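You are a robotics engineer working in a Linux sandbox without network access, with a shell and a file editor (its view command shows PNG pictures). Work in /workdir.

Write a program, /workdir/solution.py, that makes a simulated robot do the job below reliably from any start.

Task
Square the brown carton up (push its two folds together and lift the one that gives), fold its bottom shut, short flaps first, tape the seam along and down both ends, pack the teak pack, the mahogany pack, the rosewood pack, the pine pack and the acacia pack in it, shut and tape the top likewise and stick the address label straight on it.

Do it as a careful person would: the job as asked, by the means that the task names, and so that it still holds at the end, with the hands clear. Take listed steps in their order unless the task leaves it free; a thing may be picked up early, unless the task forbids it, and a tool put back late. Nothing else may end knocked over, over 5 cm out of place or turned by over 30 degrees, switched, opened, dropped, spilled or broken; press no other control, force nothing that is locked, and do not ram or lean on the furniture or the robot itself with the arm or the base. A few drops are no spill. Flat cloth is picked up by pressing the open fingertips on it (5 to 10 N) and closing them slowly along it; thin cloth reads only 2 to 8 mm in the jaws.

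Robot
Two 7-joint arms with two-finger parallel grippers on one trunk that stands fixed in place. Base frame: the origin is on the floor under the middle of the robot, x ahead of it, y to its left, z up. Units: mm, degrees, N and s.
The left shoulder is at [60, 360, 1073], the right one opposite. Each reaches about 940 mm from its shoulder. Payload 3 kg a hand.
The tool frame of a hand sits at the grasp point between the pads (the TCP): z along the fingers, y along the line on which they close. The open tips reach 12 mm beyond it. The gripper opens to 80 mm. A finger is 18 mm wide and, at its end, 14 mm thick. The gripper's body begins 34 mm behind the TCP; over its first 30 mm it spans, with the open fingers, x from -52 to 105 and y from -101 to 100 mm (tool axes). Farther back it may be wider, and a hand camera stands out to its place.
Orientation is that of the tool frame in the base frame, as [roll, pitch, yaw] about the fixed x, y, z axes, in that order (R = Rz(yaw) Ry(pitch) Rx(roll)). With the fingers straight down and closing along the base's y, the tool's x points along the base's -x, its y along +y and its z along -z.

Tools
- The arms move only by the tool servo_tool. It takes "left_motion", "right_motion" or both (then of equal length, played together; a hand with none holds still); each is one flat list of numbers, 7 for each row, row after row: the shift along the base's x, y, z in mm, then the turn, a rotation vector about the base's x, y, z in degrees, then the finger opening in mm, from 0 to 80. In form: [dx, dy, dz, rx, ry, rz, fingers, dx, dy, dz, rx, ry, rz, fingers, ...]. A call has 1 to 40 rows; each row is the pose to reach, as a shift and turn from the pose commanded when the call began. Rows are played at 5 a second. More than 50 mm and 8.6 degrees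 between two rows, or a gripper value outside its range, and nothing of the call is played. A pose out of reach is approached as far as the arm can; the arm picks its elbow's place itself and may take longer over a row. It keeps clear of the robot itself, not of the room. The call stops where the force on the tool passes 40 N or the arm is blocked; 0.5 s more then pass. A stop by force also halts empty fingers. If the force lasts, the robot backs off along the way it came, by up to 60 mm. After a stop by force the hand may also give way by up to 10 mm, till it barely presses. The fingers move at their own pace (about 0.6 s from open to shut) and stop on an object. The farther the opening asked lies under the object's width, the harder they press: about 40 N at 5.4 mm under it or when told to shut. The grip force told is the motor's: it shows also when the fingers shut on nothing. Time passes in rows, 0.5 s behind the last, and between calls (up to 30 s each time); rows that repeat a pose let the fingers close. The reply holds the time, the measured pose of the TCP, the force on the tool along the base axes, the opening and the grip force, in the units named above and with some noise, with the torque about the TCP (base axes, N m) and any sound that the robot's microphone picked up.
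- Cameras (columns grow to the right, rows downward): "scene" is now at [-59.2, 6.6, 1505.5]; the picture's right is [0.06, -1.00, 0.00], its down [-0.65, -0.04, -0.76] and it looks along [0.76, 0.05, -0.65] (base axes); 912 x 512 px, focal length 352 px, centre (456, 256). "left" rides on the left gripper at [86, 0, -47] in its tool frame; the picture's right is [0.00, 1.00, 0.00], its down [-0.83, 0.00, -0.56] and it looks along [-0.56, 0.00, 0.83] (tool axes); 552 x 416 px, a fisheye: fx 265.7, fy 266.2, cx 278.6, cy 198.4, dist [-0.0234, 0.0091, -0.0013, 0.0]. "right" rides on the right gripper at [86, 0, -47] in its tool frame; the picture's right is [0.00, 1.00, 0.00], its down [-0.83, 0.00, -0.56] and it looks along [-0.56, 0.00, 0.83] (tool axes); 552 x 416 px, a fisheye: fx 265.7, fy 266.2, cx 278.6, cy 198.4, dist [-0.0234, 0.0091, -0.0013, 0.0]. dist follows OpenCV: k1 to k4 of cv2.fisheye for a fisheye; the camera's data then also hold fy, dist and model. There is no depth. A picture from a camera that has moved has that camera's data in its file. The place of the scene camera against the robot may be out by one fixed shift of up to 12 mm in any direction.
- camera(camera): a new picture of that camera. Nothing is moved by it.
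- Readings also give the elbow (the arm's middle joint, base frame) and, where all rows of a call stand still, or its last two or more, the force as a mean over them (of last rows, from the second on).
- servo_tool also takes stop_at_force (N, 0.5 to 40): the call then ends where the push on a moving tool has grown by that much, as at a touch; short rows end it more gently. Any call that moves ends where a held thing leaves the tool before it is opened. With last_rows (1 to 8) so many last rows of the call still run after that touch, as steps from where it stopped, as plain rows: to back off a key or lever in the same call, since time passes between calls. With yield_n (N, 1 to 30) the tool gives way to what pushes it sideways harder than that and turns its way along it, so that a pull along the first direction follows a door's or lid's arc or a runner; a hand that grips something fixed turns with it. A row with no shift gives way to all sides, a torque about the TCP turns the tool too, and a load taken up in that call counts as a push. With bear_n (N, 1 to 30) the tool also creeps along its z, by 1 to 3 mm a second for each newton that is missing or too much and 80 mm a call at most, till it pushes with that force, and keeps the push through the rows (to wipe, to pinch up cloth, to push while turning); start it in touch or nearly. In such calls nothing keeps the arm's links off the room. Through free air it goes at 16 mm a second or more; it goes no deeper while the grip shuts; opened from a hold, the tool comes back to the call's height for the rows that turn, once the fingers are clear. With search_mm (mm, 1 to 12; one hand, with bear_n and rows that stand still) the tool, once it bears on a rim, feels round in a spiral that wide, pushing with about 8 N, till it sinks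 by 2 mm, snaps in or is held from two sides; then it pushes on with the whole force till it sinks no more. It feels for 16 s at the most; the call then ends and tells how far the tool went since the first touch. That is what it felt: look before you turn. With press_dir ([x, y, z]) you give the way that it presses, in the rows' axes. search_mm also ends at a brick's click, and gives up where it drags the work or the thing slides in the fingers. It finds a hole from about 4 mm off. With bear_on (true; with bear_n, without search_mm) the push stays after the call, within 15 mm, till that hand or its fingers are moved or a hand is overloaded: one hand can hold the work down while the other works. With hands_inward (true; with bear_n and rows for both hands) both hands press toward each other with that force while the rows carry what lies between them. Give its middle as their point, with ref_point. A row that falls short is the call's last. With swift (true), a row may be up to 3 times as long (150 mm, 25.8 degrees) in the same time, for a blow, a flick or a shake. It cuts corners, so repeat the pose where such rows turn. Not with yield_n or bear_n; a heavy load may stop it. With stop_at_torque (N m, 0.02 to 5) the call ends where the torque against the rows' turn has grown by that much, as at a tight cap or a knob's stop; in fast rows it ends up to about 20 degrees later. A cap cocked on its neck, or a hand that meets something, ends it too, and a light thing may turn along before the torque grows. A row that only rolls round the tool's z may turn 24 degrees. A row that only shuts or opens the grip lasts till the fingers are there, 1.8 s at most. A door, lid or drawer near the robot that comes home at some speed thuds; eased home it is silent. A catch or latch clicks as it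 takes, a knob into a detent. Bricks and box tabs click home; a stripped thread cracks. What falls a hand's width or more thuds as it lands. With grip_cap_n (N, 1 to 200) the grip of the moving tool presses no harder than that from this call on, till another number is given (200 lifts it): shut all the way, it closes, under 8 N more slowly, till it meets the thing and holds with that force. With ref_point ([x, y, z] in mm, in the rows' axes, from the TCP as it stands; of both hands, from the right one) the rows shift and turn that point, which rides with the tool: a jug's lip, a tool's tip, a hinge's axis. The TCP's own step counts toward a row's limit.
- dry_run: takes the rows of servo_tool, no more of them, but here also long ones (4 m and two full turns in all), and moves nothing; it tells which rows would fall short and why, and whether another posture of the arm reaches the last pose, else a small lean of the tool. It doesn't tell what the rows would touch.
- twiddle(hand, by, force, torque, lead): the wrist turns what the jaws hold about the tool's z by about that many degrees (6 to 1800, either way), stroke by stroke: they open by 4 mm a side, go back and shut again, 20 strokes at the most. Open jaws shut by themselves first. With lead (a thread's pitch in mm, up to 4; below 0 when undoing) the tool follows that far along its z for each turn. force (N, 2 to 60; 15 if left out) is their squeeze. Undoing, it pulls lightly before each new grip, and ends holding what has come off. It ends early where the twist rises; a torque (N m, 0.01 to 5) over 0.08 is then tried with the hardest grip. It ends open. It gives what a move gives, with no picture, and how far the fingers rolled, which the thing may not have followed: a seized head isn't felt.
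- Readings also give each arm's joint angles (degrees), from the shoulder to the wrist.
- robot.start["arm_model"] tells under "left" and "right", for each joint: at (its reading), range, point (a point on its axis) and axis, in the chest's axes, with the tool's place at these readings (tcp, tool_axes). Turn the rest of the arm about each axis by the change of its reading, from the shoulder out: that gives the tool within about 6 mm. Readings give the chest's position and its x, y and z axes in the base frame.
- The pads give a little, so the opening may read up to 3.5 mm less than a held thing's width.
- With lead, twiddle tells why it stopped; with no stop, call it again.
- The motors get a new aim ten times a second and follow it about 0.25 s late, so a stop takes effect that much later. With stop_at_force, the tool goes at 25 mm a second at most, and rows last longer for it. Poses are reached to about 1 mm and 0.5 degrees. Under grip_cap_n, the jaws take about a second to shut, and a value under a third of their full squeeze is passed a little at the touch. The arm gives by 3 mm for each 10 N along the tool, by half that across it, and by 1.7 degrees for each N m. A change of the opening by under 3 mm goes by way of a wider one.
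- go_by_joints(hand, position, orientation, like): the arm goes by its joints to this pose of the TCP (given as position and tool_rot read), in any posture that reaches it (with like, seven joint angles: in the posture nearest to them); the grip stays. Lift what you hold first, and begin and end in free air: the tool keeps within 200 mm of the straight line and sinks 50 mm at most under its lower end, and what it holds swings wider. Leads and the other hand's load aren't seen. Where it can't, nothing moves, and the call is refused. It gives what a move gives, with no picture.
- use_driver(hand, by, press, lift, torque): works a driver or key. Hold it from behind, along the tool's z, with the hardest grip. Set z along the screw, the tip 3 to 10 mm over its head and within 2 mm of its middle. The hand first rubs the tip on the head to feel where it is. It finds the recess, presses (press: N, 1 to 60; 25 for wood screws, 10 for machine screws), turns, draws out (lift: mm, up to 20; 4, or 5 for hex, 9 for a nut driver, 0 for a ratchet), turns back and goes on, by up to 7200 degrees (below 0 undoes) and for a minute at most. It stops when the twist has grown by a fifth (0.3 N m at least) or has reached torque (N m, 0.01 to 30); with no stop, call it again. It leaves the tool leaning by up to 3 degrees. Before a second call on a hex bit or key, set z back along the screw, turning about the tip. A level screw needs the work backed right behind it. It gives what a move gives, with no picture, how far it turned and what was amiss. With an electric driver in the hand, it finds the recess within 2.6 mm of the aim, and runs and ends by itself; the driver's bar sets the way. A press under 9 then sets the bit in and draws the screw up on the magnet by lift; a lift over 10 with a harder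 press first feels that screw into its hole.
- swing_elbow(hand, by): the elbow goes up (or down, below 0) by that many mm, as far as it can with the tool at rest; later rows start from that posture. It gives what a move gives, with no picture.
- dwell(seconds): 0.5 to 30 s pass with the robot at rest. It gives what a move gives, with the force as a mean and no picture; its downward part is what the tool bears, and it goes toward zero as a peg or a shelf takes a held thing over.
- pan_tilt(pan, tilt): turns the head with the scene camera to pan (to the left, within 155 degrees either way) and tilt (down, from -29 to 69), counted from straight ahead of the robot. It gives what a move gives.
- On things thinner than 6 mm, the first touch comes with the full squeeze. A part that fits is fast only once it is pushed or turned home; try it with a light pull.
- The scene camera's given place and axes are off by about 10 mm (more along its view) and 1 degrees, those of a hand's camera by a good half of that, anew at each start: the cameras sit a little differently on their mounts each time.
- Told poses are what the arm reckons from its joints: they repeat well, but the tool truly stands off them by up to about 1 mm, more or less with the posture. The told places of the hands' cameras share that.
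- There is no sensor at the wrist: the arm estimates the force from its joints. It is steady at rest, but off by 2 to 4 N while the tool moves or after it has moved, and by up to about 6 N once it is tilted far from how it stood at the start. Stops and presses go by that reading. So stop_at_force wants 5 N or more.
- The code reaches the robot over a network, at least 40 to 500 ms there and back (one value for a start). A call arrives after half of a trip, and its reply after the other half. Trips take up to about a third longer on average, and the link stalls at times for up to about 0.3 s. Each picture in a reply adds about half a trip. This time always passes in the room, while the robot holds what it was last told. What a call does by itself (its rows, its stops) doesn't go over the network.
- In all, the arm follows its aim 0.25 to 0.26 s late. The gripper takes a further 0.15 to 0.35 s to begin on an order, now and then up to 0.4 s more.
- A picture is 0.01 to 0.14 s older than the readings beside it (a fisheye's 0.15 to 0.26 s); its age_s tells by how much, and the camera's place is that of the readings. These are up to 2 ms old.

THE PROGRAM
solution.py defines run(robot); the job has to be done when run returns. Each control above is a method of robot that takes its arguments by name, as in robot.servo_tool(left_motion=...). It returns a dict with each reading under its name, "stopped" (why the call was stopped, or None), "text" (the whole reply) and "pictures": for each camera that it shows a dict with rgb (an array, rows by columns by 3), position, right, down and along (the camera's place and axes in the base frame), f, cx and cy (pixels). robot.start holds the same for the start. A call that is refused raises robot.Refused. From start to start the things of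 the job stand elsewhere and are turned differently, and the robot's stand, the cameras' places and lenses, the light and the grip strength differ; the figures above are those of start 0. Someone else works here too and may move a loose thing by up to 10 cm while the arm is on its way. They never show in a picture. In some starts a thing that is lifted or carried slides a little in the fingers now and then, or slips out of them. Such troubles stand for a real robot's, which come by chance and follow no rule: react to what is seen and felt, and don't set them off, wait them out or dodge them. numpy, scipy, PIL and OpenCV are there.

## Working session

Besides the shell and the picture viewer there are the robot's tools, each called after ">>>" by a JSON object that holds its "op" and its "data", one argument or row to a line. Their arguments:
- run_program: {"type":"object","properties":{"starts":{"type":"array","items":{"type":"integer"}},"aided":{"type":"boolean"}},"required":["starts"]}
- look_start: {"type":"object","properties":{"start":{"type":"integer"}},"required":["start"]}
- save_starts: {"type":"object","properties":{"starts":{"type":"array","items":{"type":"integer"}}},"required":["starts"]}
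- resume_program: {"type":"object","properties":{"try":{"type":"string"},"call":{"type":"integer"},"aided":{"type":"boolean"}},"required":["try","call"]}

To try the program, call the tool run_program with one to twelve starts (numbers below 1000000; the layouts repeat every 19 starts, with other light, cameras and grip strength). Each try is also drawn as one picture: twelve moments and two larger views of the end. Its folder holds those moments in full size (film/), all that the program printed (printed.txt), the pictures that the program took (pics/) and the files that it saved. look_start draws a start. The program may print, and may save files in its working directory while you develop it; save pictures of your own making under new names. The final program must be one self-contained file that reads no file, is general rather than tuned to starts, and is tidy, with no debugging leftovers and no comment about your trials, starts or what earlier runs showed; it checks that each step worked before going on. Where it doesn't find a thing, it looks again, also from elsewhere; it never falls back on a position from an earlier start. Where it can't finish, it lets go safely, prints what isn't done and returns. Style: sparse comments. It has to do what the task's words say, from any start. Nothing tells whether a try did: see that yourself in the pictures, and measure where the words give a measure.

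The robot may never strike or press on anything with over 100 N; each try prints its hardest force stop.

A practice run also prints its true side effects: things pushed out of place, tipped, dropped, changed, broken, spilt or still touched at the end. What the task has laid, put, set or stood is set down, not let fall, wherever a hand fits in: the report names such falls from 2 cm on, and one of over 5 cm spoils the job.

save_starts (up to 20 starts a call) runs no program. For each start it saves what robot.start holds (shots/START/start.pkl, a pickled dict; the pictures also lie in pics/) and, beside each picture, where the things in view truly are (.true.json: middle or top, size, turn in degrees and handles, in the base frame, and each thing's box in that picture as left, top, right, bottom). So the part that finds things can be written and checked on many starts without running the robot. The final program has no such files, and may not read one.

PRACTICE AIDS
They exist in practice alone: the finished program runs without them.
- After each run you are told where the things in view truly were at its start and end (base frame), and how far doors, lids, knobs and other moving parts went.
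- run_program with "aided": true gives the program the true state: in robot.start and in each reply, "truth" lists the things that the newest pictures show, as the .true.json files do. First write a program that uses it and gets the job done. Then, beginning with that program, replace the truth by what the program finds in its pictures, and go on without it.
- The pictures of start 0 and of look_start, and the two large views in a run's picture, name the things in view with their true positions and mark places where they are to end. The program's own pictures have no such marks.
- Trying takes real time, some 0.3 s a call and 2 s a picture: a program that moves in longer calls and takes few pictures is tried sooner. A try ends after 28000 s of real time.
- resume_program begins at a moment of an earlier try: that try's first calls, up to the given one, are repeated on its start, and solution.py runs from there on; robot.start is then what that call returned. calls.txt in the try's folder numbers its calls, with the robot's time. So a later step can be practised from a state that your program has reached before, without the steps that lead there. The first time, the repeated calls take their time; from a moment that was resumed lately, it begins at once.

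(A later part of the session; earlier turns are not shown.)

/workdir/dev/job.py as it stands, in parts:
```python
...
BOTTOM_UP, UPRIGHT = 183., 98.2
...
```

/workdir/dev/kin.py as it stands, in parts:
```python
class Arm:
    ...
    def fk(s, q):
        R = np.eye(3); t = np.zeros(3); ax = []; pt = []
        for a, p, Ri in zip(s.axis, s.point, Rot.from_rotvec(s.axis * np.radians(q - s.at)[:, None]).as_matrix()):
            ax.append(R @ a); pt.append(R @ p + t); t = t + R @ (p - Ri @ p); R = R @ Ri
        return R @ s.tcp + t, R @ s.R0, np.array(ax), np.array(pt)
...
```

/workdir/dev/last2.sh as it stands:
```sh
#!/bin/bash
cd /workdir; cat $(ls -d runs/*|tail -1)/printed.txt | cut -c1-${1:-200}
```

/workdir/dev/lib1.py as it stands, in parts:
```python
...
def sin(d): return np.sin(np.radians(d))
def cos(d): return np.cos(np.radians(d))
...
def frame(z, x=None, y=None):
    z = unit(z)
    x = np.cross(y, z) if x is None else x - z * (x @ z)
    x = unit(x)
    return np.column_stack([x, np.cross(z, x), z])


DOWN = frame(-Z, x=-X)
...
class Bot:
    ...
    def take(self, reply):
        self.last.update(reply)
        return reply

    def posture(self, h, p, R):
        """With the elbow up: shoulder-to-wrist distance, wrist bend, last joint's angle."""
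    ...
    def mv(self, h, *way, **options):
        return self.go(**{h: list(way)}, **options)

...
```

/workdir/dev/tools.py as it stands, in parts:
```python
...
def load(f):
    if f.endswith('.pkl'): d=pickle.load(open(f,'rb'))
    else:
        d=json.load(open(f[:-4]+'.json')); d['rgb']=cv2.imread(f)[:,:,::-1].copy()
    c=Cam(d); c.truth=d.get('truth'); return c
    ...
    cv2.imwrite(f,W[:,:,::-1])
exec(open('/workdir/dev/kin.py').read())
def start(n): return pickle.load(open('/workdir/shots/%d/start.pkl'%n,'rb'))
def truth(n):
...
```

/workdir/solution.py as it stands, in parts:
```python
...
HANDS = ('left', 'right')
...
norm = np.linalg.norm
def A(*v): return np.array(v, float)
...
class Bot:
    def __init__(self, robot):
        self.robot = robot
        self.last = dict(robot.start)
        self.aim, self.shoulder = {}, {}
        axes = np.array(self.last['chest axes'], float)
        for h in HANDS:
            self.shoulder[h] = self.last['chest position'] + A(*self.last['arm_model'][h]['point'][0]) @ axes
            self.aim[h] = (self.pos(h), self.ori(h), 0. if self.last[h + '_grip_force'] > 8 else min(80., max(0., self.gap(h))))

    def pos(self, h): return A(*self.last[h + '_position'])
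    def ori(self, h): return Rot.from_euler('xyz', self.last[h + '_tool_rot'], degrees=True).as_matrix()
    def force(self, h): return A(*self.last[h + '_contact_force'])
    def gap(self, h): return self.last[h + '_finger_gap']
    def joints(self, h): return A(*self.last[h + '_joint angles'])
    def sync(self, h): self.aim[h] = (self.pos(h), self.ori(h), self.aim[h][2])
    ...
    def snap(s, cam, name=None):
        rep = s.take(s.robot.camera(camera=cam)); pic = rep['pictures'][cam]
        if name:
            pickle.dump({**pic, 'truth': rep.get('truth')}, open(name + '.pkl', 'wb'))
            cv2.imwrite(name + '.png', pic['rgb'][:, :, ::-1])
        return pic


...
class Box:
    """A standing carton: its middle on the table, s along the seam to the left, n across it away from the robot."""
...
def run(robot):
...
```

>>> {"op": "run_program", "data": {
  "starts": [6],
  "aided": true
}}

```text
start 6: the program ran to its end; ended at 206 s after 96 calls; force stops 1, the hardest at 42 N; side effects: none; picture: runs/037_start6/film.png
truly, at the start (base frame, mm): brown carton middle [730.0, 15.0, 742.0], turned -90.0 degrees; teak pack middle [581.0, 299.0, 754.0], turned 86.0 degrees; brown carton inside top [685.0, 15.0, 828.0], turned -90.0 degrees; mahogany pack middle [701.0, 301.0, 754.0], turned -25.0 degrees; rosewood pack middle [857.0, 191.0, 754.0], turned 138.0 degrees; pine pack middle [723.0, 445.0, 754.0], turned -167.0 degrees; acacia pack middle [824.0, 328.0, 754.0], turned 15.0 degrees; address label middle [725.0, -515.0, 815.0], turned -90.0 degrees; brown carton back bottom flap middle [636.0, -155.0, 752.0], turned to 0.0 degrees (shut 90.0, open 0.0); brown carton right bottom flap middle [640.0, -190.0, 745.0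], turned to -0.0 degrees (shut 90.0, open 0.0); brown carton back wall middle [730.0, -155.0, 752.0], turned to 178.0 degrees (shut 90.0, open 0.0); brown carton front bottom flap middle [636.0, 15.0, 742.0], turned to 0.0 degrees (shut 90.0, open 0.0); brown carton left bottom flap middle [640.0, 50.0, 749.0], turned to 0.0 degrees (shut 90.0, open 0.0); brown carton back top flap middle [824.0, -155.0, 752.0], turned to 0.0 degrees (shut 90.0, open 0.0); brown carton left wall middle [730.0, 50.0, 749.0], turned to 2.0 degrees (shut 90.0, open 0.0); red tape gun middle [744.0, -363.0, 769.0], turned 5.0 degrees
truly, at the end (base frame, mm): brown carton middle [730.0, -5.0, 742.0], turned -90.0 degrees; teak pack middle [581.0, 299.0, 754.0], turned 86.0 degrees; brown carton inside top [686.0, -5.0, 828.0], turned -90.0 degrees; mahogany pack middle [701.0, 301.0, 754.0], turned -25.0 degrees; rosewood pack middle [857.0, 191.0, 754.0], turned 138.0 degrees; pine pack middle [723.0, 445.0, 754.0], turned -167.0 degrees; acacia pack middle [824.0, 328.0, 754.0], turned 15.0 degrees; address label middle [725.0, -515.0, 815.0], turned -90.0 degrees; red tape gun middle [758.0, -412.0, 769.0], turned 11.0 degrees; label feeder middle [751.0, -515.0, 777.0], turned -90.0 degrees; brown carton right wall middle [730.0, -210.0, 754.0], turned to 8.2 degrees (shut 90.0, open 0.0); brown carton right bottom flap middle [640.0, -210.0, 754.0], turned to -0.0 degrees (shut 90.0, open 0.0); brown carton back wall middle [730.0, -173.0, 770.0], turned to 171.8 degrees (shut 90.0, open 0.0); brown carton right top flap middle [820.0, -209.0, 754.0], turned to -0.0 degrees (shut 90.0, open 0.0); brown carton back bottom flap middle [636.0, -173.0, 770.0], turned to 0.0 degrees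 (shut 90.0, open 0.0); brown carton back top flap middle [824.0, -173.0, 770.0], turned to 0.0 degrees (shut 90.0, open 0.0)
truly, parts that move: brown carton back bottom flap turns from 90 (shut) to 0 (open) degrees: 0 at the start, 0 to 0 on the way, 0 at the end; brown carton right bottom flap turns from 90 (shut) to 0 (open) degrees: -0 at the start, -0 to -0 on the way, -0 at the end; brown carton back wall turns from 90 (shut) to 0 (open) degrees: 178 at the start, 119.7 to 178 on the way, 171.8 at the end; brown carton front bottom flap turns from 90 (shut) to 0 (open) degrees: 0 at the start, 0 to 0 on the way, 0 at the end; brown carton left bottom flap turns from 90 (shut) to 0 (open) degrees: 0 at the start, 0 to 0 on the way, 0 at the end; brown carton back top flap turns from 90 (shut) to 0 (open) degrees: 0 at the start, 0 to 0 on the way, 0 at the end; brown carton left wall turns from 90 (shut) to 0 (open) degrees: 2 at the start, 2 to 60.3 on the way, 8.2 at the end; brown carton left top flap turns from 90 (shut) to 0 (open) degrees: 0 at the start, 0 to 0 on the way, 0 at the end
 mm and 2.0 degrees)']
cut -60 t=174.7 [ 685.5   85.4 1119.8] err [0. 0. 0.] 0.0 F [ 0.  -1.2  0.4] T [0.06, -0.02, 0.38] gap 0.0 16.0 [ 164  -58 -102  105 -154   82  -82] []
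  STOP short ['right hand out of reach, approached as far as the arm can: row 1 (row 1: the arm would meet the other arm; short by 10.0 mm and 2.0 degrees)']
cut -50 t=175.5 [ 685.5   85.4 1119.8] err [0. 0. 0.] 0.0 F [ 0.1 -1.2  0.5] T [0.02, -0.01, 0.39] gap 0.0 16.7 [ 164  -58 -102  105 -154   82  -82] []
  STOP short ['right hand out of reach, approached as far as the arm can: row 1 (row 1: the arm would meet the other arm; short by 10.0 mm and 2.0 degrees)']
cut -46 t=176.3 [ 685.5   85.4 1119.8] err [0. 0. 0.] 0.0 F [ 0.2 -1.5  0.3] T [0.02, -0.03, 0.4] gap 0.0 16.1 [ 164  -58 -102  105 -154   82  -82] []
  STOP short ['right hand out of reach, approached as far as the arm can: row 1 (row 1: the arm would meet the other arm; short by 9.0 mm and 2.0 degrees)']
cut -42 t=177.1 [ 685.5   85.4 1119.8] err [0. 0. 0.] 0.0 F [ 0.6 -1.7  0.3] T [0.02, -0.01, 0.44] gap 0.0 16.6 [ 164  -58 -102  105 -154   82  -82] []
  STOP short ['right hand out of reach, approached as far as the arm can: row 1 (row 1: the arm would meet the other arm; short by 10.0 mm and 2.0 degrees)']
cut -38 t=177.9 [ 685.5   85.4 1119.8] err [0. 0. 0.] 0.0 F [ 0.6 -1.8  0.6] T [0.01, 0.01, 0.48] gap 0.0 16.2 [ 164  -58 -102  105 -154   82  -82] []
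  STOP short ['right hand out of reach, approached as far as the arm can: row 1 (row 1: the arm would meet the other arm; short by 20.0 mm and 3.0 degrees)']
away t=178.7 [ 685.5   85.4 1119.8] err [0. 0. 0.] 0.0 F [ 0.6 -1.8  0.2] T [0.0, -0.03, 0.49] gap 0.0 16.1 [ 164  -58 -102  105 -154   82  -82] []
    T: C [730.0, -5.0, 742.0] yaw -90.0 tilt 0; in [686.0, -5.0, 828.0] -90.0; left wall 8
  STOP short ['left hand out of reach, approached as far as the arm can: row 1 (row 1: the arm is stretched; short by 10.0 mm and 7.0 degrees)']
  STOP short ['right hand out of reach, approached as far as the arm can: row 1 (row 1: the arm would meet the other arm; short by 40.0 mm and 4.0 degrees)']
rest t=202.1 [ 709.  -376.   777.3] err [1.4 7.2 7.3] 2.5 F [ 2.9 13.7 12.7] T [-1.69, 0.15, 0.27] gap 0.0 16.8 [ 123  -82 -107   98  -86   73   33] []
  STOP short ['left hand out of reach, approached as far as the arm can: row 2 (row 2: the arm is stretched; short by 13.0 mm and 0.0 degrees)']
    T: C [730.0, -5.0, 742.0] yaw -90.0 tilt 0; in [686.0, -5.0, 828.0] -90.0; left wall 8
```

```bash
/workdir/dev/last2.sh 190
```

```text
   (old truth for red tape gun)
[730.  15. 740.] 0.0 (array([ 744., -363.,  769.]), 5.0)
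squeeze t=10.5
    l [732.7 143.4 753.9] err [ 2.7 14.3  0.2] 1.2 F [-1.8 26.7  1.2] gap 60.2 0.8 [ 14  53   4  86   1  40 -75] [626.  64. -75.]
    r [ 722.2 -281.5  759.1] err [  0.2 -14.8   0.6] 0.7 F [  0.5 -27.7   5. ] gap 30.5 0.0 [ 14  48  -5  95 -13  40 -70] [596.  64. -73.]
open t=16.1
    l [730.6  90.7 754.8] err [ 0.6  1.5 -0.2] 0.3 F [ 0.6  4.5 -2.1] gap 60.0 0.0 [ 11  55  11  85   9  36 -80] [629.  60. -79.]
    r [ 722.5 -256.4  899.7] err [ 0.5 -1.4  1.4] 0.2 F [ 0.9 -5.6  0.7] gap 30.5 0.0 [ 14  34  -4  96 -12  53 -71] [592.  77. -75.]
    T: C [731.0, -41.0, 743.0] yaw -90.0 tilt 1; in [686.0, -42.0, 830.0] -90.0; left wall 60
    T: C [730.0, 3.0, 742.0] yaw -90.0 tilt 0; in [686.0, 3.0, 828.0] -90.0; left wall 9
lifted t=29.5
    l [730.2  22.2 794. ] err [0.2 0.2 0.2] 0.2 F [ 0.2 -0.5  0. ] gap 60.0 0.1 [  -8   63   37   85   28   32 -105] [ 628.   59. -100.]
    r [ 730.  -210.1  920. ] err [ 0.   0.2 -0.2] 0.1 F [ 2.5 -1.7 -0.5] gap 60.5 0.1 [  9  33  -1  96  32  52 -12] [587.  73.  -1.]
    T: C [730.0, -5.0, 742.0] yaw -90.0 tilt 0; in [686.0, -5.0, 828.0] -90.0; left wall 8
over t=38.9
    r [729.9 -93.  874.8] err [-0.1  0.1 -0. ] 0.2 F [ 2.1 -1.2 -0.8] gap 60.5 0.1 [23 42 -4 88 19 48  8] [618.  70.  15.]
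    T: C [730.0, -5.0, 742.0] yaw -90.0 tilt 0; in [686.0, -5.0, 828.0] -90.0; left wall 8
    T: C [730.0, -5.0, 742.0] yaw -90.0 tilt 0; in [686.0, -5.0, 828.0] -90.0; left wall 8
    T: C [730.0, -5.0, 742.0] yaw -90.0 tilt 0; in [686.0, -5.0, 828.0] -90.0; left wall 8
[730.  -5. 740.] 0.0
held t=68.1
    l [733.1 118.1 880.4] err [ 0.  -0.1 -0.1] 0.3 F [ 0.3 -1.6  0.9] gap 20.0 0.2 [-34  61  50 102  91  44 -69] [550.  64. -42.]
    r [ 733.3 -144.   880.3] err [ 0.2  0.2 -0.2] 0.1 F [ 2.   0.2 -2.4] gap 20.5 0.1 [ -8  46  15 104 109  68 -65] [546.  66. -42.]
    T: C [730.0, -5.0, 742.0] yaw -90.0 tilt 0; in [686.0, -5.0, 828.0] -90.0; left wall 8
rolled t=72.0
    l [660.3  93.3 888.5] err [ 0.3  0.1 -0.4] 0.3 F [ 0.8 -0.5  0.7] gap 20.0 0.0 [-28  42  50 115  87  26  35] [489.  47.  64.]
    r [ 749.8 -153.2  888.6] err [ 0.   0.1 -0.3] 0.3 F [ 2.7  0.8 -1.4] gap 20.5 0.0 [ 0 59  4 64 56 88 54] [676. 101.  71.]
    T: C [730.0, -5.0, 742.0] yaw -90.0 tilt 0; in [686.0, -5.0, 828.0] -90.0; left wall 8
down t=73.8
    l [660.4  93.2 872.8] err [ 0.4 -0.  -0.1] 0.2 F [-0.2 -0.1  1.4] gap 20.0 0.1 [-28  45  50 114  87  25  32] [493.  47.  62.]
    r [ 749.2 -153.3  873.3] err [-0.6  0.   0.4] 0.3 F [ 3.4  2.1 -1. ] gap 20.5 0.0 [ 0 61  4 63 56 88 53] [677. 101.  70.]
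    T: C [730.0, -5.0, 742.0] yaw -90.0 tilt 0; in [686.0, -5.0, 828.0] -90.0; left wall 8
pinch t=87.7
    l [686.2 116.6 991. ] err [0.2 0.1 0. ] 0.2 F [1.2 0.  0. ] gap 0.0 16.5 [ -23   40   56   93  -35   67 -138] [ 597.   84. -159.]
    T: C [730.0, -5.0, 742.0] yaw -90.0 tilt 0; in [686.0, -5.0, 828.0] -90.0; left wall 8
short t=107.0
    l [659.9 143.8 905.6] err [-0.1 -0.   0.3] 0.3 F [-0.8 -1.5  0.6] gap 80.0 0.1 [ -26   40   52  105  -38   54 -137] [ 550.   70. -160.]
    r [ 712.2 -153.7  905.2] err [ 0.2  0.1 -0.1] 0.2 F [ 0.9 -0.1 -0.3] gap 79.5 0.0 [11 34  8 95 -6 51 21] [597.  75.  18.]
    T: C [730.0, -5.0, 742.0] yaw -90.0 tilt 0; in [686.0, -5.0, 828.0] -90.0; left wall 8
    T: C [730.0, -5.0, 742.0] yaw -90.0 tilt 0; in [686.0, -5.0, 828.0] -90.0; left wall 8
  STOP short ['left hand out of reach, approached as far as the arm can: row 6 (row 6: the arm is stretched; short by 37.0 mm and 1.0 degrees)']
long ready t=116.6
    l [ 756.3   52.3 1057.3] err [0. 0. 0.] 0.0 F [ 0.2 -0.3 -0.3] gap 60.0 0.1 [  12   64   44   26  -36  102 -150] [ 719.  120. -156.]
    r [ 588.8  -34.5 1057.9] err [0. 0. 0.] 0.0 F [ 0.8 -1.1  0. ] gap 59.5 0.0 [ 23   4  10 123 -32  32  58] [476.  53.  44.]
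  STOP short ['left hand out of reach, approached as far as the arm can: row 1 (row 1: the arm is stretched; short by 28.0 mm and 1.0 degrees)']
long 45 t=117.9
    l [ 756.3   51.5 1055.9] err [0. 0. 0.] 0.0 F [ 1.2  0.1 -0.9] gap 60.0 0.1 [  12   63   43   26  -35  101 -150] [ 719.  120. -156.]
    r [ 585.3  -24.3 1036.5] err [0. 0. 0.] 0.0 F [ 0.4 -2.1 -0.8] gap 59.5 0.1 [ 24   6  10 124 -38  29  64] [470.  49.  48.]
    T: C [730.0, -5.0, 742.0] yaw -90.0 tilt 0; in [686.0, -5.0, 828.0] -90.0; left wall 8
long 90 t=122.1
    l [729.2  -5.3 937.4] err [-0.5 -0.3  0. ] 0.3 F [-0.5  0.4  0.6] gap 60.0 0.0 [  11   61   37   49  -28   84 -143] [ 704.  105. -152.]
    r [638.   -5.3 939.7] err [ 0.9 -0.3  0.5] 0.3 F [-0.6 -1.2 -0.3] gap 59.5 0.0 [ 28  24   3 114 -59  21  83] [504.  37.  55.]
    T: C [730.0, -5.0, 742.0] yaw -90.0 tilt 0; in [686.0, -5.0, 828.0] -90.0; left wall 8
  STOP short ['left hand out of reach, approached as far as the arm can: row 6 (row 6: the arm is stretched; short by 9.0 mm and 0.0 degrees)']
    T: C [730.0, -5.0, 742.0] yaw -90.0 tilt 0; in [686.0, -5.0, 828.0] -90.0; left wall 8
  STOP short ['left hand out of reach, approached as far as the arm can: row 1 (row 1: the arm would meet the other arm; short by 36.0 mm and 0.0 degrees)', 'right hand out of reach, approac
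  STOP stopped in row 6 (right hand): the force on the tool passed its limit at 42 N (the readings are from after the stop); the commanded pose is now the measured one []
gun t=137.9
    l [686.7  86.  937. ] err [0.4 1.4 0.4] 0.2 F [-1.4  0.6 -0.7] gap 80.0 0.1 [-19  37  42 104  15  38 -88] [563.  66. -90.]
    r [ 713.4 -372.3  794.9] err [0.3 0.9 1.3] 0.4 F [ 1.  -1.  -0.1] gap 0.0 16.5 [-16  42  16 103 -23  36   9] [563.  58.  -4.]
    T: C [730.0, -5.0, 742.0] yaw -90.0 tilt 0; in [686.0, -5.0, 828.0] -90.0; left wall 8
  STOP short ['right hand out of reach, approached as far as the arm can: row 32 (row 32: joint 5 at its end (1 is at the shoulder); short by 0.0 mm and 4.0 degrees)']
start t=147.8 [ 600.  -333.7 1100.6] err [0. 0. 0.] 0.0 F [ 0.  -1.6 -0.8] T [0.13, -0.05, 0.45] gap 0.0 16.3 [  78  -57  -76  149 -164   47  -55] []
    T: C [730.0, -5.0, 742.0] yaw -90.0 tilt 0; in [686.0, -5.0, 828.0] -90.0; left wall 8
  STOP short ['right hand out of reach, approached as far as the arm can: row 3 (row 3: joint 5 at its end (1 is at the shoulder); short by 4.0 mm and 1.0 degrees)']
touch t=149.2 [ 601.8 -331.1 1096.4] err [0. 0. 0.] 0.0 F [-2.1 -1.7 -0.9] T [-0.02, -0.07, 0.38] gap 0.0 17.0 [  80  -63  -79  150 -164   49  -61] []
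  STOP short ['right hand out of reach, approached as far as the arm can: row 2 (row 2: joint 5 at its end (1 is at the shoulder); short by 5.0 mm and 1.0 degrees)']
up -35 t=150.2 [ 603.5 -330.1 1094.5] err [0. 0. 0.] 0.0 F [-0.5 -2.5 -2.2] T [-0.04, -0.02, 0.39] gap 0.0 16.9 [  80  -62  -79  149 -164   49  -58] []
  STOP short ['right hand out of reach, approached as far as the arm can: row 2 (row 2: joint 5 at its end (1 is at the shoulder); short by 5.0 mm and 1.0 degrees)']
up -25 t=151.2 [ 605.2 -329.1 1092. ] err [0. 0. 0.] 0.0 F [-0.1 -2.4 -0.5] T [-0.01, 0.07, 0.38] gap 0.0 16.6 [  81  -60  -79  149 -164   49  -56] []
  STOP short ['right hand out of reach, approached as far as the arm can: row 2 (row 2: joint 5 at its end (1 is at the shoulder); short by 5.0 mm and 2.0 degrees)']
up -15 t=152.4 [ 607.4 -328.6 1089.6] err [0. 0. 0.] 0.0 F [-1.8 -0.3 -1.1] T [0.0, 0.12, 0.26] gap 0.0 17.0 [  81  -59  -79  148 -164   49  -54] []
  STOP short ['right hand out of reach, approached as far as the arm can: row 2 (row 2: joint 5 at its end (1 is at the shoulder); short by 5.0 mm and 2.0 degrees)']
up -4 t=153.4 [ 609.  -326.8 1087.8] err [0. 0. 0.] 0.0 F [-1.7 -1.6 -0.6] T [0.03, 0.01, 0.38] gap 0.0 16.3 [  82  -57  -79  148 -164   49  -51] []
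  STOP short ['right hand out of reach, approached as far as the arm can: row 1 (row 1: joint 5 at its end (1 is at the shoulder); short by 6.0 mm and 2.0 degrees)']
corner t=154.2 [ 610.4 -326.4 1085.1] err [0. 0. 0.] 0.0 F [ 0.  -3.1 -0.1] T [0.06, 0.13, 0.46] gap 0.0 16.7 [  82  -58  -80  148 -164   49  -50] []
  STOP short ['right hand out of reach, approached as far as the arm can: row 3 (row 3: the arm would meet the other arm; short by 8.0 mm and 1.0 degrees)']
half t=164.0 [ 682.    -6.5 1119.2] err [0. 0. 0.] 0.0 F [-1.3 -2.5 -1.3] T [0.08, -0.02, 0.46] gap 0.0 16.6 [ 149  -43 -102  118 -147   73  -70] []
    T: C [730.0, -5.0, 742.0] yaw -90.0 tilt 0; in [686.0, -5.0, 828.0] -90.0; left wall 8
  STOP short ['left hand out of reach, approached as far as the arm can: row 13 (row 13: the arm is stretched; short by 9.0 mm and 8.0 degrees)']
  STOP short ['left hand out of reach, approached as far as the arm can: row 2 (row 2: the arm is stretched; short by 5.0 mm and 3.0 degrees)']
side t=168.7
    l [796.6  83.6 996.7] err [0. 0. 0.] 0.0 F [0.  1.  0.4] gap 60.0 0.1 [   6   69   32   26   -5   91 -103] [ 720.  112. -100.]
    r [ 682.1   -6.4 1119.3] err [0.1 0.1 0.1] 0.1 F [ 0.3 -2.5 -0.8] gap 0.0 16.5 [ 149  -43 -102  118 -147   73  -70] [506.  37. -72.]
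    T: C [730.0, -5.0, 742.0] yaw -90.0 tilt 0; in [686.0, -5.0, 828.0] -90.0; left wall 8
  STOP short ['right hand out of reach, approached as far as the arm can: row 13 (row 13: the arm would meet the other arm; short by 11.0 mm and 0.0 degrees)']
edge t=172.1 [ 685.6   85.4 1119.7] err [0. 0. 0.] 0.0 F [ 0.1 -2.  -1.3] T [0.05, -0.22, 0.48] gap 0.0 15.8 [ 164  -58 -102  105 -154   82  -81] []
  STOP short ['right hand out of reach, approached as far as the arm can: row 1 (row 1: the arm would meet the other arm; short by 8.0 mm and 0.0 degrees)']
round t=172.9 [ 685.5   85.4 1119.8] err [0. 0. 0.] 0.0 F [ 0.4 -2.  -1.1] T [0.07, -0.18, 0.47] gap 0.0 16.8 [ 164  -58 -102  105 -154   82  -81] []
  STOP short ['right hand out of reach, approached as far as the arm can: row 1 (row 1: the arm would meet the other arm; short by 3.0 mm and 1.0 degrees)']
down t=173.7 [ 685.5   85.4 1119.9] err [0. 0. 0.] 0.0 F [-0.1 -1.7  0.1] T [0.04, -0.04, 0.44] gap 0.0 16.5 [ 164  -58 -102  105 -154   82  -82] []
    T: C [730.0, -5.0, 742.0] yaw -90.0 tilt 0; in [686.0, -5.0, 828.0] -90.0; left wall 8
  STOP short ['right hand out of reach, approached as far as the arm can: row 1 (row 1: the arm would meet the other arm; short by 10.0 mm and 2.0 degrees)']
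cut -60 t=174.7 [ 685.5   85.4 1119.8] err [0. 0. 0.] 0.0 F [ 0.  -1.2  0.4] T [0.06, -0.02, 0.38] gap 0.0 16.0 [ 164  -58 -102  105 -154   82  -82] []
  STOP short ['right hand out of reach, approached as far as the arm can: row 1 (row 1: the arm would meet the other arm; short by 10.0 mm and 2.0 degrees)']
cut -50 t=175.5 [ 685.5   85.4 1119.8] err [0. 0. 0.] 0.0 F [ 0.1 -1.2  0.5] T [0.02, -0.01, 0.39] gap 0.0 16.7 [ 164  -58 -102  105 -154   82  -82] []
  STOP short ['right hand out of reach, approached as far as the arm can: row 1 (row 1: the arm would meet the other arm; short by 10.0 mm and 2.0 degrees)']
cut -46 t=176.3 [ 685.5   85.4 1119.8] err [0. 0. 0.] 0.0 F [ 0.2 -1.5  0.3] T [0.02, -0.03, 0.4] gap 0.0 16.1 [ 164  -58 -102  105 -154   82  -82] []
  STOP short ['right hand out of reach, approached as far as the arm can: row 1 (row 1: the arm would meet the other arm; short by 9.0 mm and 2.0 degrees)']
cut -42 t=177.1 [ 685.5   85.4 1119.8] err [0. 0. 0.] 0.0 F [ 0.6 -1.7  0.3] T [0.02, -0.01, 0.44] gap 0.0 16.6 [ 164  -58 -102  105 -154   82  -82] []
  STOP short ['right hand out of reach, approached as far as the arm can: row 1 (row 1: the arm would meet the other arm; short by 10.0 mm and 2.0 degrees)']
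cut -38 t=177.9 [ 685.5   85.4 1119.8] err [0. 0. 0.] 0.0 F [ 0.6 -1.8  0.6] T [0.01, 0.01, 0.48] gap 0.0 16.2 [ 164  -58 -102  105 -154   82  -82] []
  STOP short ['right hand out of reach, approached as far as the arm can: row 1 (row 1: the arm would meet the other arm; short by 20.0 mm and 3.0 degrees)']
away t=178.7 [ 685.5   85.4 1119.8] err [0. 0. 0.] 0.0 F [ 0.6 -1.8  0.2] T [0.0, -0.03, 0.49] gap 0.0 16.1 [ 164  -58 -102  105 -154   82  -82] []
    T: C [730.0, -5.0, 742.0] yaw -90.0 tilt 0; in [686.0, -5.0, 828.0] -90.0; left wall 8
  STOP short ['left hand out of reach, approached as far as the arm can: row 1 (row 1: the arm is stretched; short by 10.0 mm and 7.0 degrees)']
  STOP short ['right hand out of reach, approached as far as the arm can: row 1 (row 1: the arm would meet the other arm; short by 40.0 mm and 4.0 degrees)']
rest t=202.1 [ 709.  -376.   777.3] err [1.4 7.2 7.3] 2.5 F [ 2.9 13.7 12.7] T [-1.69, 0.15, 0.27] gap 0.0 16.8 [ 123  -82 -107   98  -86   73   33] []
  STOP short ['left hand out of reach, approached as far as the arm can: row 2 (row 2: the arm is stretched; short by 13.0 mm and 0.0 degrees)']
    T: C [730.0, -5.0, 742.0] yaw -90.0 tilt 0; in [686.0, -5.0, 828.0] -90.0; left wall 8
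```

```bash
cd /workdir; head -12 runs/037_start6/calls.txt | cut -c1-300; cd dev; cat > mock.py <<'EOF'
# kinematic stand-in for the robot (dev only)
import pickle, numpy as np
from scipy.spatial.transform import Rotation as Rot
def unit(v): return np.asarray(v,float)/np.linalg.norm(v)
exec(open('/workdir/dev/kin.py').read())
def step(arm,p,R,q,pull=0.,w=np.ones(7)):
    q=q.copy(); mid=(arm.lo+arm.hi)/2; half=(arm.hi-arm.lo)/2
    for i in range(30):
        P,Q,ax,pt=arm.fk(q)
        e=np.r_[(p-P)/1000,Rot.from_matrix(R@Q.T).as_rotvec()*.3]
        if i and np.abs(e).max()<2e-4: break
        J=np.r_[np.cross(ax,P-pt).T/1000,ax.T*.3]
        ww=w.copy()
        for _ in range(3):
            Ji=(J*ww).T@np.linalg.inv((J*ww)@J.T+1e-5*np.eye(6))
            dq=np.degrees(Ji@e)
            if i==0 and pull: dq+=(np.eye(7)-Ji@J)@(-pull*(q-arm.rest))
            dq*=min(1,8/max(np.abs(dq).max(),1e-9))
            hit=((q+dq<arm.lo)|(q+dq>arm.hi))&(ww>0)
            if not hit.any(): break
            ww[hit]=0
        q=np.clip(q+dq,arm.lo,arm.hi)
    return q,np.linalg.norm(e[:3])*1000,np.degrees(np.linalg.norm(e[3:])/.3)
class Mock:
    class Refused(Exception): pass
    def __init__(s,n,pull=0.):
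        s.start=pickle.load(open('/workdir/shots/%d/start.pkl'%n,'rb')); s.pull=pull
        s.arm={h:Arm(s.start,h) for h in ('left','right')}
        s.q={h:np.array(s.start[h+'_joint angles'],float) for h in s.arm}
        for h in s.arm: s.arm[h].rest=np.array([0,0,0,110,0,50,0.])
        s.cmd={h:s.arm[h].fk(s.q[h])[:2] for h in s.arm}; s.g={h:80 for h in s.arm}; s.t=0; s.trace=[]; s.bad=[]
    def reply(s,text=''):
        r={'time':s.t,'stopped':None,'text':text,'pictures':{}}
        for h in s.arm:
            p,R=s.cmd[h]
            r.update({h+'_position':list(p),h+'_tool_rot':list(Rot.from_matrix(R).as_euler('xyz',degrees=True)),h+'_joint angles':list(s.q[h]),h+'_finger_gap':s.g[h],h+'_contact_force':[0,0,0],h+'_torque':[0,0,0],h+'_grip_force':0,h+'_elbow':list(s.arm[h].fk(s.q[h])[3][3])})
        return r
    def servo_tool(s,left_motion=None,right_motion=None,**k):
        M={h:np.reshape(m,(-1,7)) for h,m in (('left',left_motion),('right',right_motion)) if m is not None}
        base=dict(s.cmd)
        for i in range(len(next(iter(M.values())))):
            for h,m in M.items():
                p=base[h][0]+m[i,:3]; R=Rot.from_rotvec(m[i,3:6],degrees=True).as_matrix()@base[h][1]
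                s.q[h],ep,er=step(s.arm[h],p,R,s.q[h],s.pull); s.cmd[h]=(p,R); s.g[h]=m[i,6]
                if ep>2 or er>1.5: s.bad.append((round(s.t,1),h,p.round(),round(ep),round(er),s.q[h].round()))
            s.t+=.2; s.trace.append((s.t,dict(s.q)))
        s.t+=.7
        return s.reply()
    def dwell(s,seconds): s.t+=seconds; return s.reply()
    def swing_elbow(s,hand,by):
        a=s.arm[hand]; q=s.q[hand]; z0=a.fk(q)[3][3][2]
        for i in range(150):
            P,Q,ax,pt=a.fk(q); J=np.r_[np.cross(ax,P-pt).T/1000,ax.T*.3]; N=np.linalg.svd(J)[2][-1]
            g=(np.cross(ax[:3],pt[3]-pt[:3])[:,2]@N[:3])*np.sign(by)
            if abs(g)<4 or abs(pt[3][2]-z0)>=abs(by): break
            q2,ep,er=step(a,*s.cmd[hand],q+N*np.sign(g)*2)
            if ep>1 or (q2<=a.lo+.5).any() or (q2>=a.hi-.5).any(): break
            q=q2
        s.q[hand]=q; s.t+=1.5
        return s.reply()
EOF
cat > cmp.py <<'EOF'
import sys; sys.path.insert(0,'/workdir/dev')
from mock import Mock
exec(open('../runs/037_start6/solution.py').read())
def log(b,name=None): pass
def see_flat(b): return (A(730,15,740),0) if b.last['time']<20 else (A(730,-5,740),0)
def see_gun(b): return A(744,-363,769),5
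def see_box(b,h): return Box(A(686,-5,0),90,h)
Bot.show=lambda s,tag='',hands='lr': print('%-10s'%tag,*[s.joints(h).round().astype(int) for h in HANDS])
def ft(b,tag): raise SystemExit(print(tag,b.joints('right').round()))
for pull in (0,.02):
    try: run(Mock(6,pull))
    except SystemExit: pass
EOF
python3 cmp.py
```

```text
1 2.8 s servo_tool
2 2.9 s camera
3 3.0 s camera
4 7.1 s servo_tool
5 8.3 s servo_tool
6 10.5 s servo_tool
7 16.1 s servo_tool
8 16.2 s camera
9 19.7 s servo_tool
10 19.8 s camera
11 23.5 s servo_tool
12 29.5 s servo_tool
[730.  15. 740.] 0 (array([ 744., -363.,  769.]), 5)
squeeze    [ 16  53   3  86   4  39 -76] [ 15  48  -5  94 -12  40 -70]
open       [ 11  55  11  85  10  36 -81] [ 16  34  -5  96 -11  53 -71]
lifted     [  -7   62   36   85   30   33 -105] [ 10  33  -2  97  32  52 -12]
over       [ -26   40   40   97   32   50 -106] [24 42 -5 88 20 48  7]
[730.  -5. 740.] 0
held       [-32  60  49 102  92  45 -69] [ -8  45  14 104 109  68 -65]
rolled     [-28  42  50 115  87  26  35] [ 0 59  3 64 57 89 54]
down       [-27  44  49 114  87  25  33] [ 0 61  3 63 57 88 53]
pinch      [ -23   39   56   93  -35   67 -139] [ -8 -30  -8 144  -4  66 -13]
short      [ -26   40   52  105  -38   54 -137] [10 34  8 95 -6 51 21]
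long ready [  24   63    5   30   -2   94 -153] [ 26  10  10 126 -56  26  83]
long 45    [  26   64    5   30    0   93 -152] [ 24  19   8 116 -56  24  79]
long 90    [  25   57    5   49    0   81 -152] [ 25  24   6 114 -61  22  83]
gun        [  14   29    4  103   46   47 -104] [ -6  43   4 103  -5  34  -4]
start [-97. -64. 104. 140.   6. -32. -65.]
[730.  15. 740.] 0 (array([ 744., -363.,  769.]), 5)
squeeze    [ 11  54   8  86  -3  39 -72] [ 10  48   0  94 -18  41 -66]
open       [  3  57  20  85  -3  36 -74] [  7  34   6  96 -19  54 -67]
lifted     [-16  70  48  86   7  30 -92] [-3 33 13 97 23 49 -7]
over       [-40  50  58  99  10  45 -93] [13 42  8 88  8 47 13]
[730.  -5. 740.] 0
held       [-45  79  68 103  70  26 -66] [-22  50  31 103 101  59 -67]
rolled     [-34  47  57 115  81  20  36] [-7 60 15 65 48 85 56]
down       [-31  48  54 114  84  21  33] [-7 62 16 64 47 84 55]
pinch      [ -14   33   43   94  -24   63 -144] [-16 -30   0 144   0  66 -17]
short      [  -8   31   31  106  -20   48 -147] [10 34  8 95 -6 51 21]
long ready [  24   61    5   32   -1   93 -153] [ 27  10   8 126 -56  25  83]
long 45    [  26   63    5   32    0   92 -152] [ 27  19   5 116 -55  24  78]
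long 90    [  23   57   10   49   -5   81 -150] [ 31  24   0 114 -58  21  82]
gun        [   5   29   14  103   40   44 -101] [ -2  43   0 103   0  34  -7]
start [-97. -57. 101. 142.  -5. -32. -66.]
```

```bash
cd /workdir/dev; cat > t1.py <<'EOF'
import sys; sys.path.insert(0,'/workdir/dev')
from mock import Mock
exec(open('lib1.py').read()); exec(open('job.py').read())
def q(b,t,h='right'): print('  %-8s'%t,b.joints(h).round().astype(int),'elbow',A(*b.last[h+'_elbow']).round(),A(*b.posture(h,*b.aim[h][:2])).round(), b.robot.bad[-1:]); b.robot.bad.clear()
for cy,gy,hinge,yaw in ((-130,-480,BOTTOM_UP,138),(-40,-380,UPRIGHT,138),(100,-180,BOTTOM_UP,138),(100,-180,UPRIGHT,138)):
    b=Bot(Mock(6)); box=Box(A(655,cy,0),yaw,hinge); s,n=box.s,box.n; print(cy,hinge)
    def roller(a, z, lean):
        u, w = s * sin(lean) - Z * cos(lean), s * cos(lean) + Z * sin(lean)
        return box.top + s * a + Z * z - u * 179 - w * 33, frame(n, x=-u), 0
    end=136
    b.mv('right',(A(730,gy,1000),DOWN)); b.take(b.robot.swing_elbow('right',400)); q(b,'lift')
    P=roller(-end-60,30,57)
    b.mv('right',(A(P[0][0]-60,P[0][1]-40,1080),frame(-Z,x=-s))); q(b,'yawed')
    b.mv('right',P); q(b,'pre')
    b.take(b.robot.swing_elbow('right',400)); q(b,'swing')
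    for t,P in (('start',roller(-end,-45,57)),('corner',roller(-end,0,57)),('top',roller(-end+17,10,-10)),('half',roller(15,10,-10)),('edge',roller(end-17,10,-10)),('round',roller(end,0,-82)),('down',roller(end,-50,-82)),('cut',roller(end,-50,-40)),('away',roller(end+40,60,-40))):
        b.mv('right',P,step=10); q(b,t)
EOF
python3 t1.py
```

```text
-130 183.0
  lift     [ -6  27  -5  92   3  61 -12] elbow [ 274. -389. 1318.] [608.  85. -10.] []
  yawed    [  -4   61    1   22   -1   96 -140] elbow [ 376. -381. 1153.] [ 750.  119. -142.] [(7.0, 'right', array([ 866., -414., 1080.]), 30, 1, array([  -4.,   61.,    1.,   22.,   -1.,   96., -140.]))]
  pre      [ -14   98  140   12  -53   58 -209] elbow [ 385. -389. 1090.] [ 672.   58. -224.] [(10.1, 'right', array([ 926., -374., 1028.]), 36, 4, array([ -14.,   98.,  140.,   12.,  -53.,   58., -209.]))]
  swing    [ -14   98  140   12  -53   58 -209] elbow [ 385. -389. 1090.] [ 672.   58. -224.] []
  start    [ -15   98  105   12  -20   57 -209] elbow [ 386. -362. 1048.] [633.  57. 122.] [(14.3, 'right', array([ 881., -333.,  953.]), 74, 11, array([ -15.,   98.,  105.,   12.,  -20.,   57., -209.]))]
  corner   [ -14   98  124   12  -38   58 -209] elbow [ 387. -370. 1073.] [627.  57. 125.] [(16.0, 'right', array([ 881., -333.,  998.]), 76, 8, array([ -14.,   98.,  124.,   12.,  -38.,   58., -209.]))]
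  top      [ -61   97   89  109  -95    1 -192] elbow [ 286. -593. 1035.] [496.  46.  55.] [(21.1, 'right', array([ 750., -216., 1115.]), 101, 10, array([ -49.,   99.,   92.,   93., -104.,    5., -179.]))]
  half     [ -62   99   93  119 -149   11 -138] elbow [ 281. -597. 1029.] [426.  36.  46.] []
  edge     [ -60   99   94  132 -163   24 -122] elbow [ 287. -592. 1031.] [392.  27.  37.] []
  round    [ -48   99   87  143 -163   47 -193] elbow [ 331. -535. 1020.] [362.  39. -85.] [(33.2, 'right', array([426.,  77., 986.]), 40, 15, array([ -48.,   99.,   87.,  143., -163.,   47., -193.]))]
  down     [ -48   99   82  141 -163   43 -194] elbow [ 330. -534. 1014.] [366.  47. -85.] [(34.9, 'right', array([426.,  77., 936.]), 50, 18, array([ -48.,   99.,   82.,  141., -163.,   43., -194.]))]
  cut      [ -56   99   89  140 -163   36 -152] elbow [ 304. -572. 1024.] [368.  32. -26.] [(38.4, 'right', array([ 487.,   21., 1036.]), 24, 9, array([ -56.,   99.,   89.,  140., -163.,   36., -152.]))]
  away     [ -49   99  100  144 -163   48 -149] elbow [ 328. -543. 1039.] [392.  15. -11.] [(41.5, 'right', array([ 457.,   48., 1146.]), 5, 2, array([ -49.,   99.,  100.,  144., -163.,   48., -149.]))]
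-40 98.2
  lift     [ 0 25 -2 95  1 60 -2] elbow [ 268. -362. 1325.] [597.  84.  -2.] []
  yawed    [   2   59    0   26    0   94 -135] elbow [ 374. -346. 1163.] [ 749.  119. -135.] [(6.6, 'right', array([ 866., -324., 1080.]), 28, 1, array([   2.,   59.,    0.,   26.,   -0.,   94., -135.]))]
  pre      [ -2  95   4   7 103  52 116] elbow [ 367. -365.  963.] [673.  52. 127.] [(16.4, 'right', array([ 926., -284.,  943.]), 39, 13, array([ -2.,  95.,   4.,   7., 103.,  52., 116.]))]
  swing    [ -2  95   4   7 103  52 116] elbow [ 367. -365.  963.] [673.  52. 127.] []
  start    [  2  95   5   7 103  47 116] elbow [ 367. -341.  963.] [647.  52. 114.] [(20.6, 'right', array([ 881., -243.,  868.]), 118, 11, array([  2.,  95.,   5.,   7., 103.,  47., 116.]))]
  corner   [  2  95   6   7 103  47 116] elbow [ 367. -339.  963.] [637.  51. 116.] [(22.3, 'right', array([ 881., -243.,  913.]), 92, 11, array([  2.,  95.,   6.,   7., 103.,  47., 116.]))]
  top      [12 90  3  7 94 48 70] elbow [ 369. -292.  993.] [513.  41.  41.] [(27.6, 'right', array([ 744., -121., 1035.]), 192, 12, array([12., 90.,  3.,  7., 94., 48., 70.]))]
  half     [  13   97  116    6  160  -32 -108] elbow [ 354. -217. 1073.] [460.  34.  27.] [(31.1, 'right', array([ 645.,  -31., 1035.]), 177, 3, array([  13.,   97.,  116.,    6.,  160.,  -32., -108.]))]
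  edge     [  21   99  125    6  160  -32 -116] elbow [ 333. -181. 1070.] [438.  30.  12.] [(34.0, 'right', array([ 568.,   39., 1035.]), 203, 10, array([  21.,   99.,  125.,    6.,  160.,  -32., -116.]))]
  round    [  35   99   98    6  160  -32 -164] elbow [ 272. -115. 1035.] [442.  45. -91.] [(39.5, 'right', array([426., 167., 901.]), 201, 28, array([  35.,   99.,   98.,    6.,  160.,  -32., -164.]))]
  down     [  35   99   88    6  160  -32 -155] elbow [ 268. -113. 1021.] [455.  50. -90.] [(41.2, 'right', array([426., 167., 851.]), 193, 31, array([  35.,   99.,   88.,    6.,  160.,  -32., -155.]))]
  cut      [  29   99  123    6  160  -32 -148] elbow [ 307. -146. 1068.] [430.  39. -40.] [(44.7, 'right', array([487., 111., 952.]), 216, 18, array([  29.,   99.,  123.,    6.,  160.,  -32., -148.]))]
  away     [  35   99  142    6  160  -32 -164] elbow [ 294. -133. 1088.] [436.  24. -50.] [(47.8, 'right', array([ 457.,  138., 1062.]), 216, 22, array([  35.,   99.,  142.,    6.,  160.,  -32., -164.]))]
100 183.0
  lift     [13 29  3 88 -2 63 16] elbow [ 280. -307. 1309.] [620.  87.  15.] []
  yawed    [  12   61    1   24   -1   95 -123] elbow [ 369. -292. 1155.] [ 767.  118. -126.] [(6.0, 'right', array([ 866., -184., 1080.]), 46, 3, array([  12.,   61.,    1.,   24.,   -1.,   95., -123.]))]
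  pre      [  9  90  27   8  89  35 115] elbow [ 365. -271.  997.] [675.  39. 133.] [(15.8, 'right', array([ 926., -144., 1028.]), 40, 11, array([  9.,  90.,  27.,   8.,  89.,  35., 115.]))]
  swing    [  9  90  27   8  89  35 115] elbow [ 365. -271.  997.] [675.  39. 133.] []
  start    [ 13  95  19   8  97  35 115] elbow [ 355. -263.  970.] [649.  38. 117.] [(20.0, 'right', array([ 881., -103.,  953.]), 63, 6, array([ 13.,  95.,  19.,   8.,  97.,  35., 115.]))]
  corner   [ 12  93  35   8  82  33 115] elbow [ 355. -247.  991.] [644.  37. 121.] [(21.7, 'right', array([ 881., -103.,  998.]), 69, 8, array([ 12.,  93.,  35.,   8.,  82.,  33., 115.]))]
  top      [32 81  8  8 83 11 79] elbow [ 330. -180. 1039.] [569.  22.  52.] [(27.0, 'right', array([ 744.,   19., 1120.]), 147, 4, array([32., 81.,  8.,  8., 83., 11., 79.]))]
  half     [ 22  81  91   6 158 -31 -76] elbow [ 318. -166. 1123.] [546.  14.  38.] [(30.5, 'right', array([ 645.,  109., 1120.]), 102, 10, array([ 22.,  81.,  91.,   6., 158., -31., -76.]))]
  edge     [ 40  70  42   6 157 -30 -27] elbow [ 270. -114. 1123.] [549.  10.   6.] [(33.4, 'right', array([ 568.,  179., 1120.]), 118, 14, array([ 40.,  70.,  42.,   6., 157., -30., -27.]))]
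  round    [ 78  99 -80   6 155 -31  27] elbow [ 205.  -74. 1010.] [ 549.   28. -111.] [(38.9, 'right', array([426., 307., 986.]), 90, 5, array([ 78.,  99., -80.,   6., 155., -31.,  27.]))]
  down     [ 76  99 -31   6 107 -33  28] elbow [172. -77. 954.] [ 553.   33. -107.] [(40.6, 'right', array([426., 307., 936.]), 85, 7, array([ 76.,  99., -31.,   6., 107., -33.,  28.]))]
  cut      [ 72  99 -93   6 160 -33  75] elbow [ 234.  -87. 1028.] [538.  21. -61.] [(44.1, 'right', array([ 487.,  251., 1036.]), 104, 13, array([ 72.,  99., -93.,   6., 160., -33.,  75.]))]
  away     [ 74  76 -46   6 160 -33  23] elbow [ 207.  -69. 1096.] [ 548.   13. -101.] [(47.2, 'right', array([ 457.,  278., 1146.]), 95, 9, array([ 74.,  76., -46.,   6., 160., -33.,  23.]))]
100 98.2
  lift     [13 29  3 88 -2 63 16] elbow [ 280. -307. 1309.] [620.  87.  15.] []
  yawed    [  12   61    1   24   -1   95 -123] elbow [ 369. -292. 1155.] [ 767.  118. -126.] [(6.0, 'right', array([ 866., -184., 1080.]), 46, 3, array([  12.,   61.,    1.,   24.,   -1.,   95., -123.]))]
  pre      [ 10  95  11   8 105  39 114] elbow [ 361. -292.  965.] [683.  40. 126.] [(15.8, 'right', array([ 926., -144.,  943.]), 28, 7, array([ 10.,  95.,  11.,   8., 105.,  39., 114.]))]
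  swing    [ 10  95  11   8 105  39 114] elbow [ 361. -292.  965.] [683.  40. 126.] []
  start    [ 14  95   8   8 108  34 114] elbow [ 356. -273.  965.] [665.  40. 112.] [(20.0, 'right', array([ 881., -103.,  868.]), 84, 6, array([ 14.,  95.,   8.,   8., 108.,  34., 114.]))]
  corner   [ 14  95   8   8 108  34 114] elbow [ 355. -272.  965.] [655.  39. 114.] [(21.7, 'right', array([ 881., -103.,  913.]), 62, 5, array([ 14.,  95.,   8.,   8., 108.,  34., 114.]))]
  top      [31 86 15  8 95 11 60] elbow [ 325. -178. 1014.] [567.  28.  37.] [(27.0, 'right', array([ 744.,   19., 1035.]), 148, 5, array([31., 86., 15.,  8., 95., 11., 60.]))]
  half     [  22   99  121    6  163  -33 -116] elbow [ 330. -177. 1068.] [541.  22.  17.] [(30.5, 'right', array([ 645.,  109., 1035.]), 99, 11, array([  22.,   99.,  121.,    6.,  163.,  -33., -116.]))]
  edge     [  29   99  123    6  163  -33 -118] elbow [ 306. -146. 1068.] [535.  20.  -6.] [(33.4, 'right', array([ 568.,  179., 1035.]), 112, 18, array([  29.,   99.,  123.,    6.,  163.,  -33., -118.]))]
  round    [  40   99  100    6  163  -33 -168] elbow [ 247.  -95. 1037.] [ 559.   35. -105.] [(38.9, 'right', array([426., 307., 901.]), 102, 33, array([  40.,   99.,  100.,    6.,  163.,  -33., -168.]))]
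  down     [  41   99   90    6  163  -33 -159] elbow [ 244.  -94. 1024.] [ 569.   39. -102.] [(40.6, 'right', array([426., 307., 851.]), 101, 35, array([  41.,   99.,   90.,    6.,  163.,  -33., -159.]))]
  cut      [  35   99  108    6  163  -33 -135] elbow [ 275. -115. 1050.] [539.  30. -54.] [(44.1, 'right', array([487., 251., 952.]), 109, 26, array([  35.,   99.,  108.,    6.,  163.,  -33., -135.]))]
  away     [  40   99  131    6  163  -33 -155] elbow [ 266. -107. 1077.] [543.  20. -73.] [(47.2, 'right', array([ 457.,  278., 1062.]), 109, 28, array([  40.,   99.,  131.,    6.,  163.,  -33., -155.]))]
```

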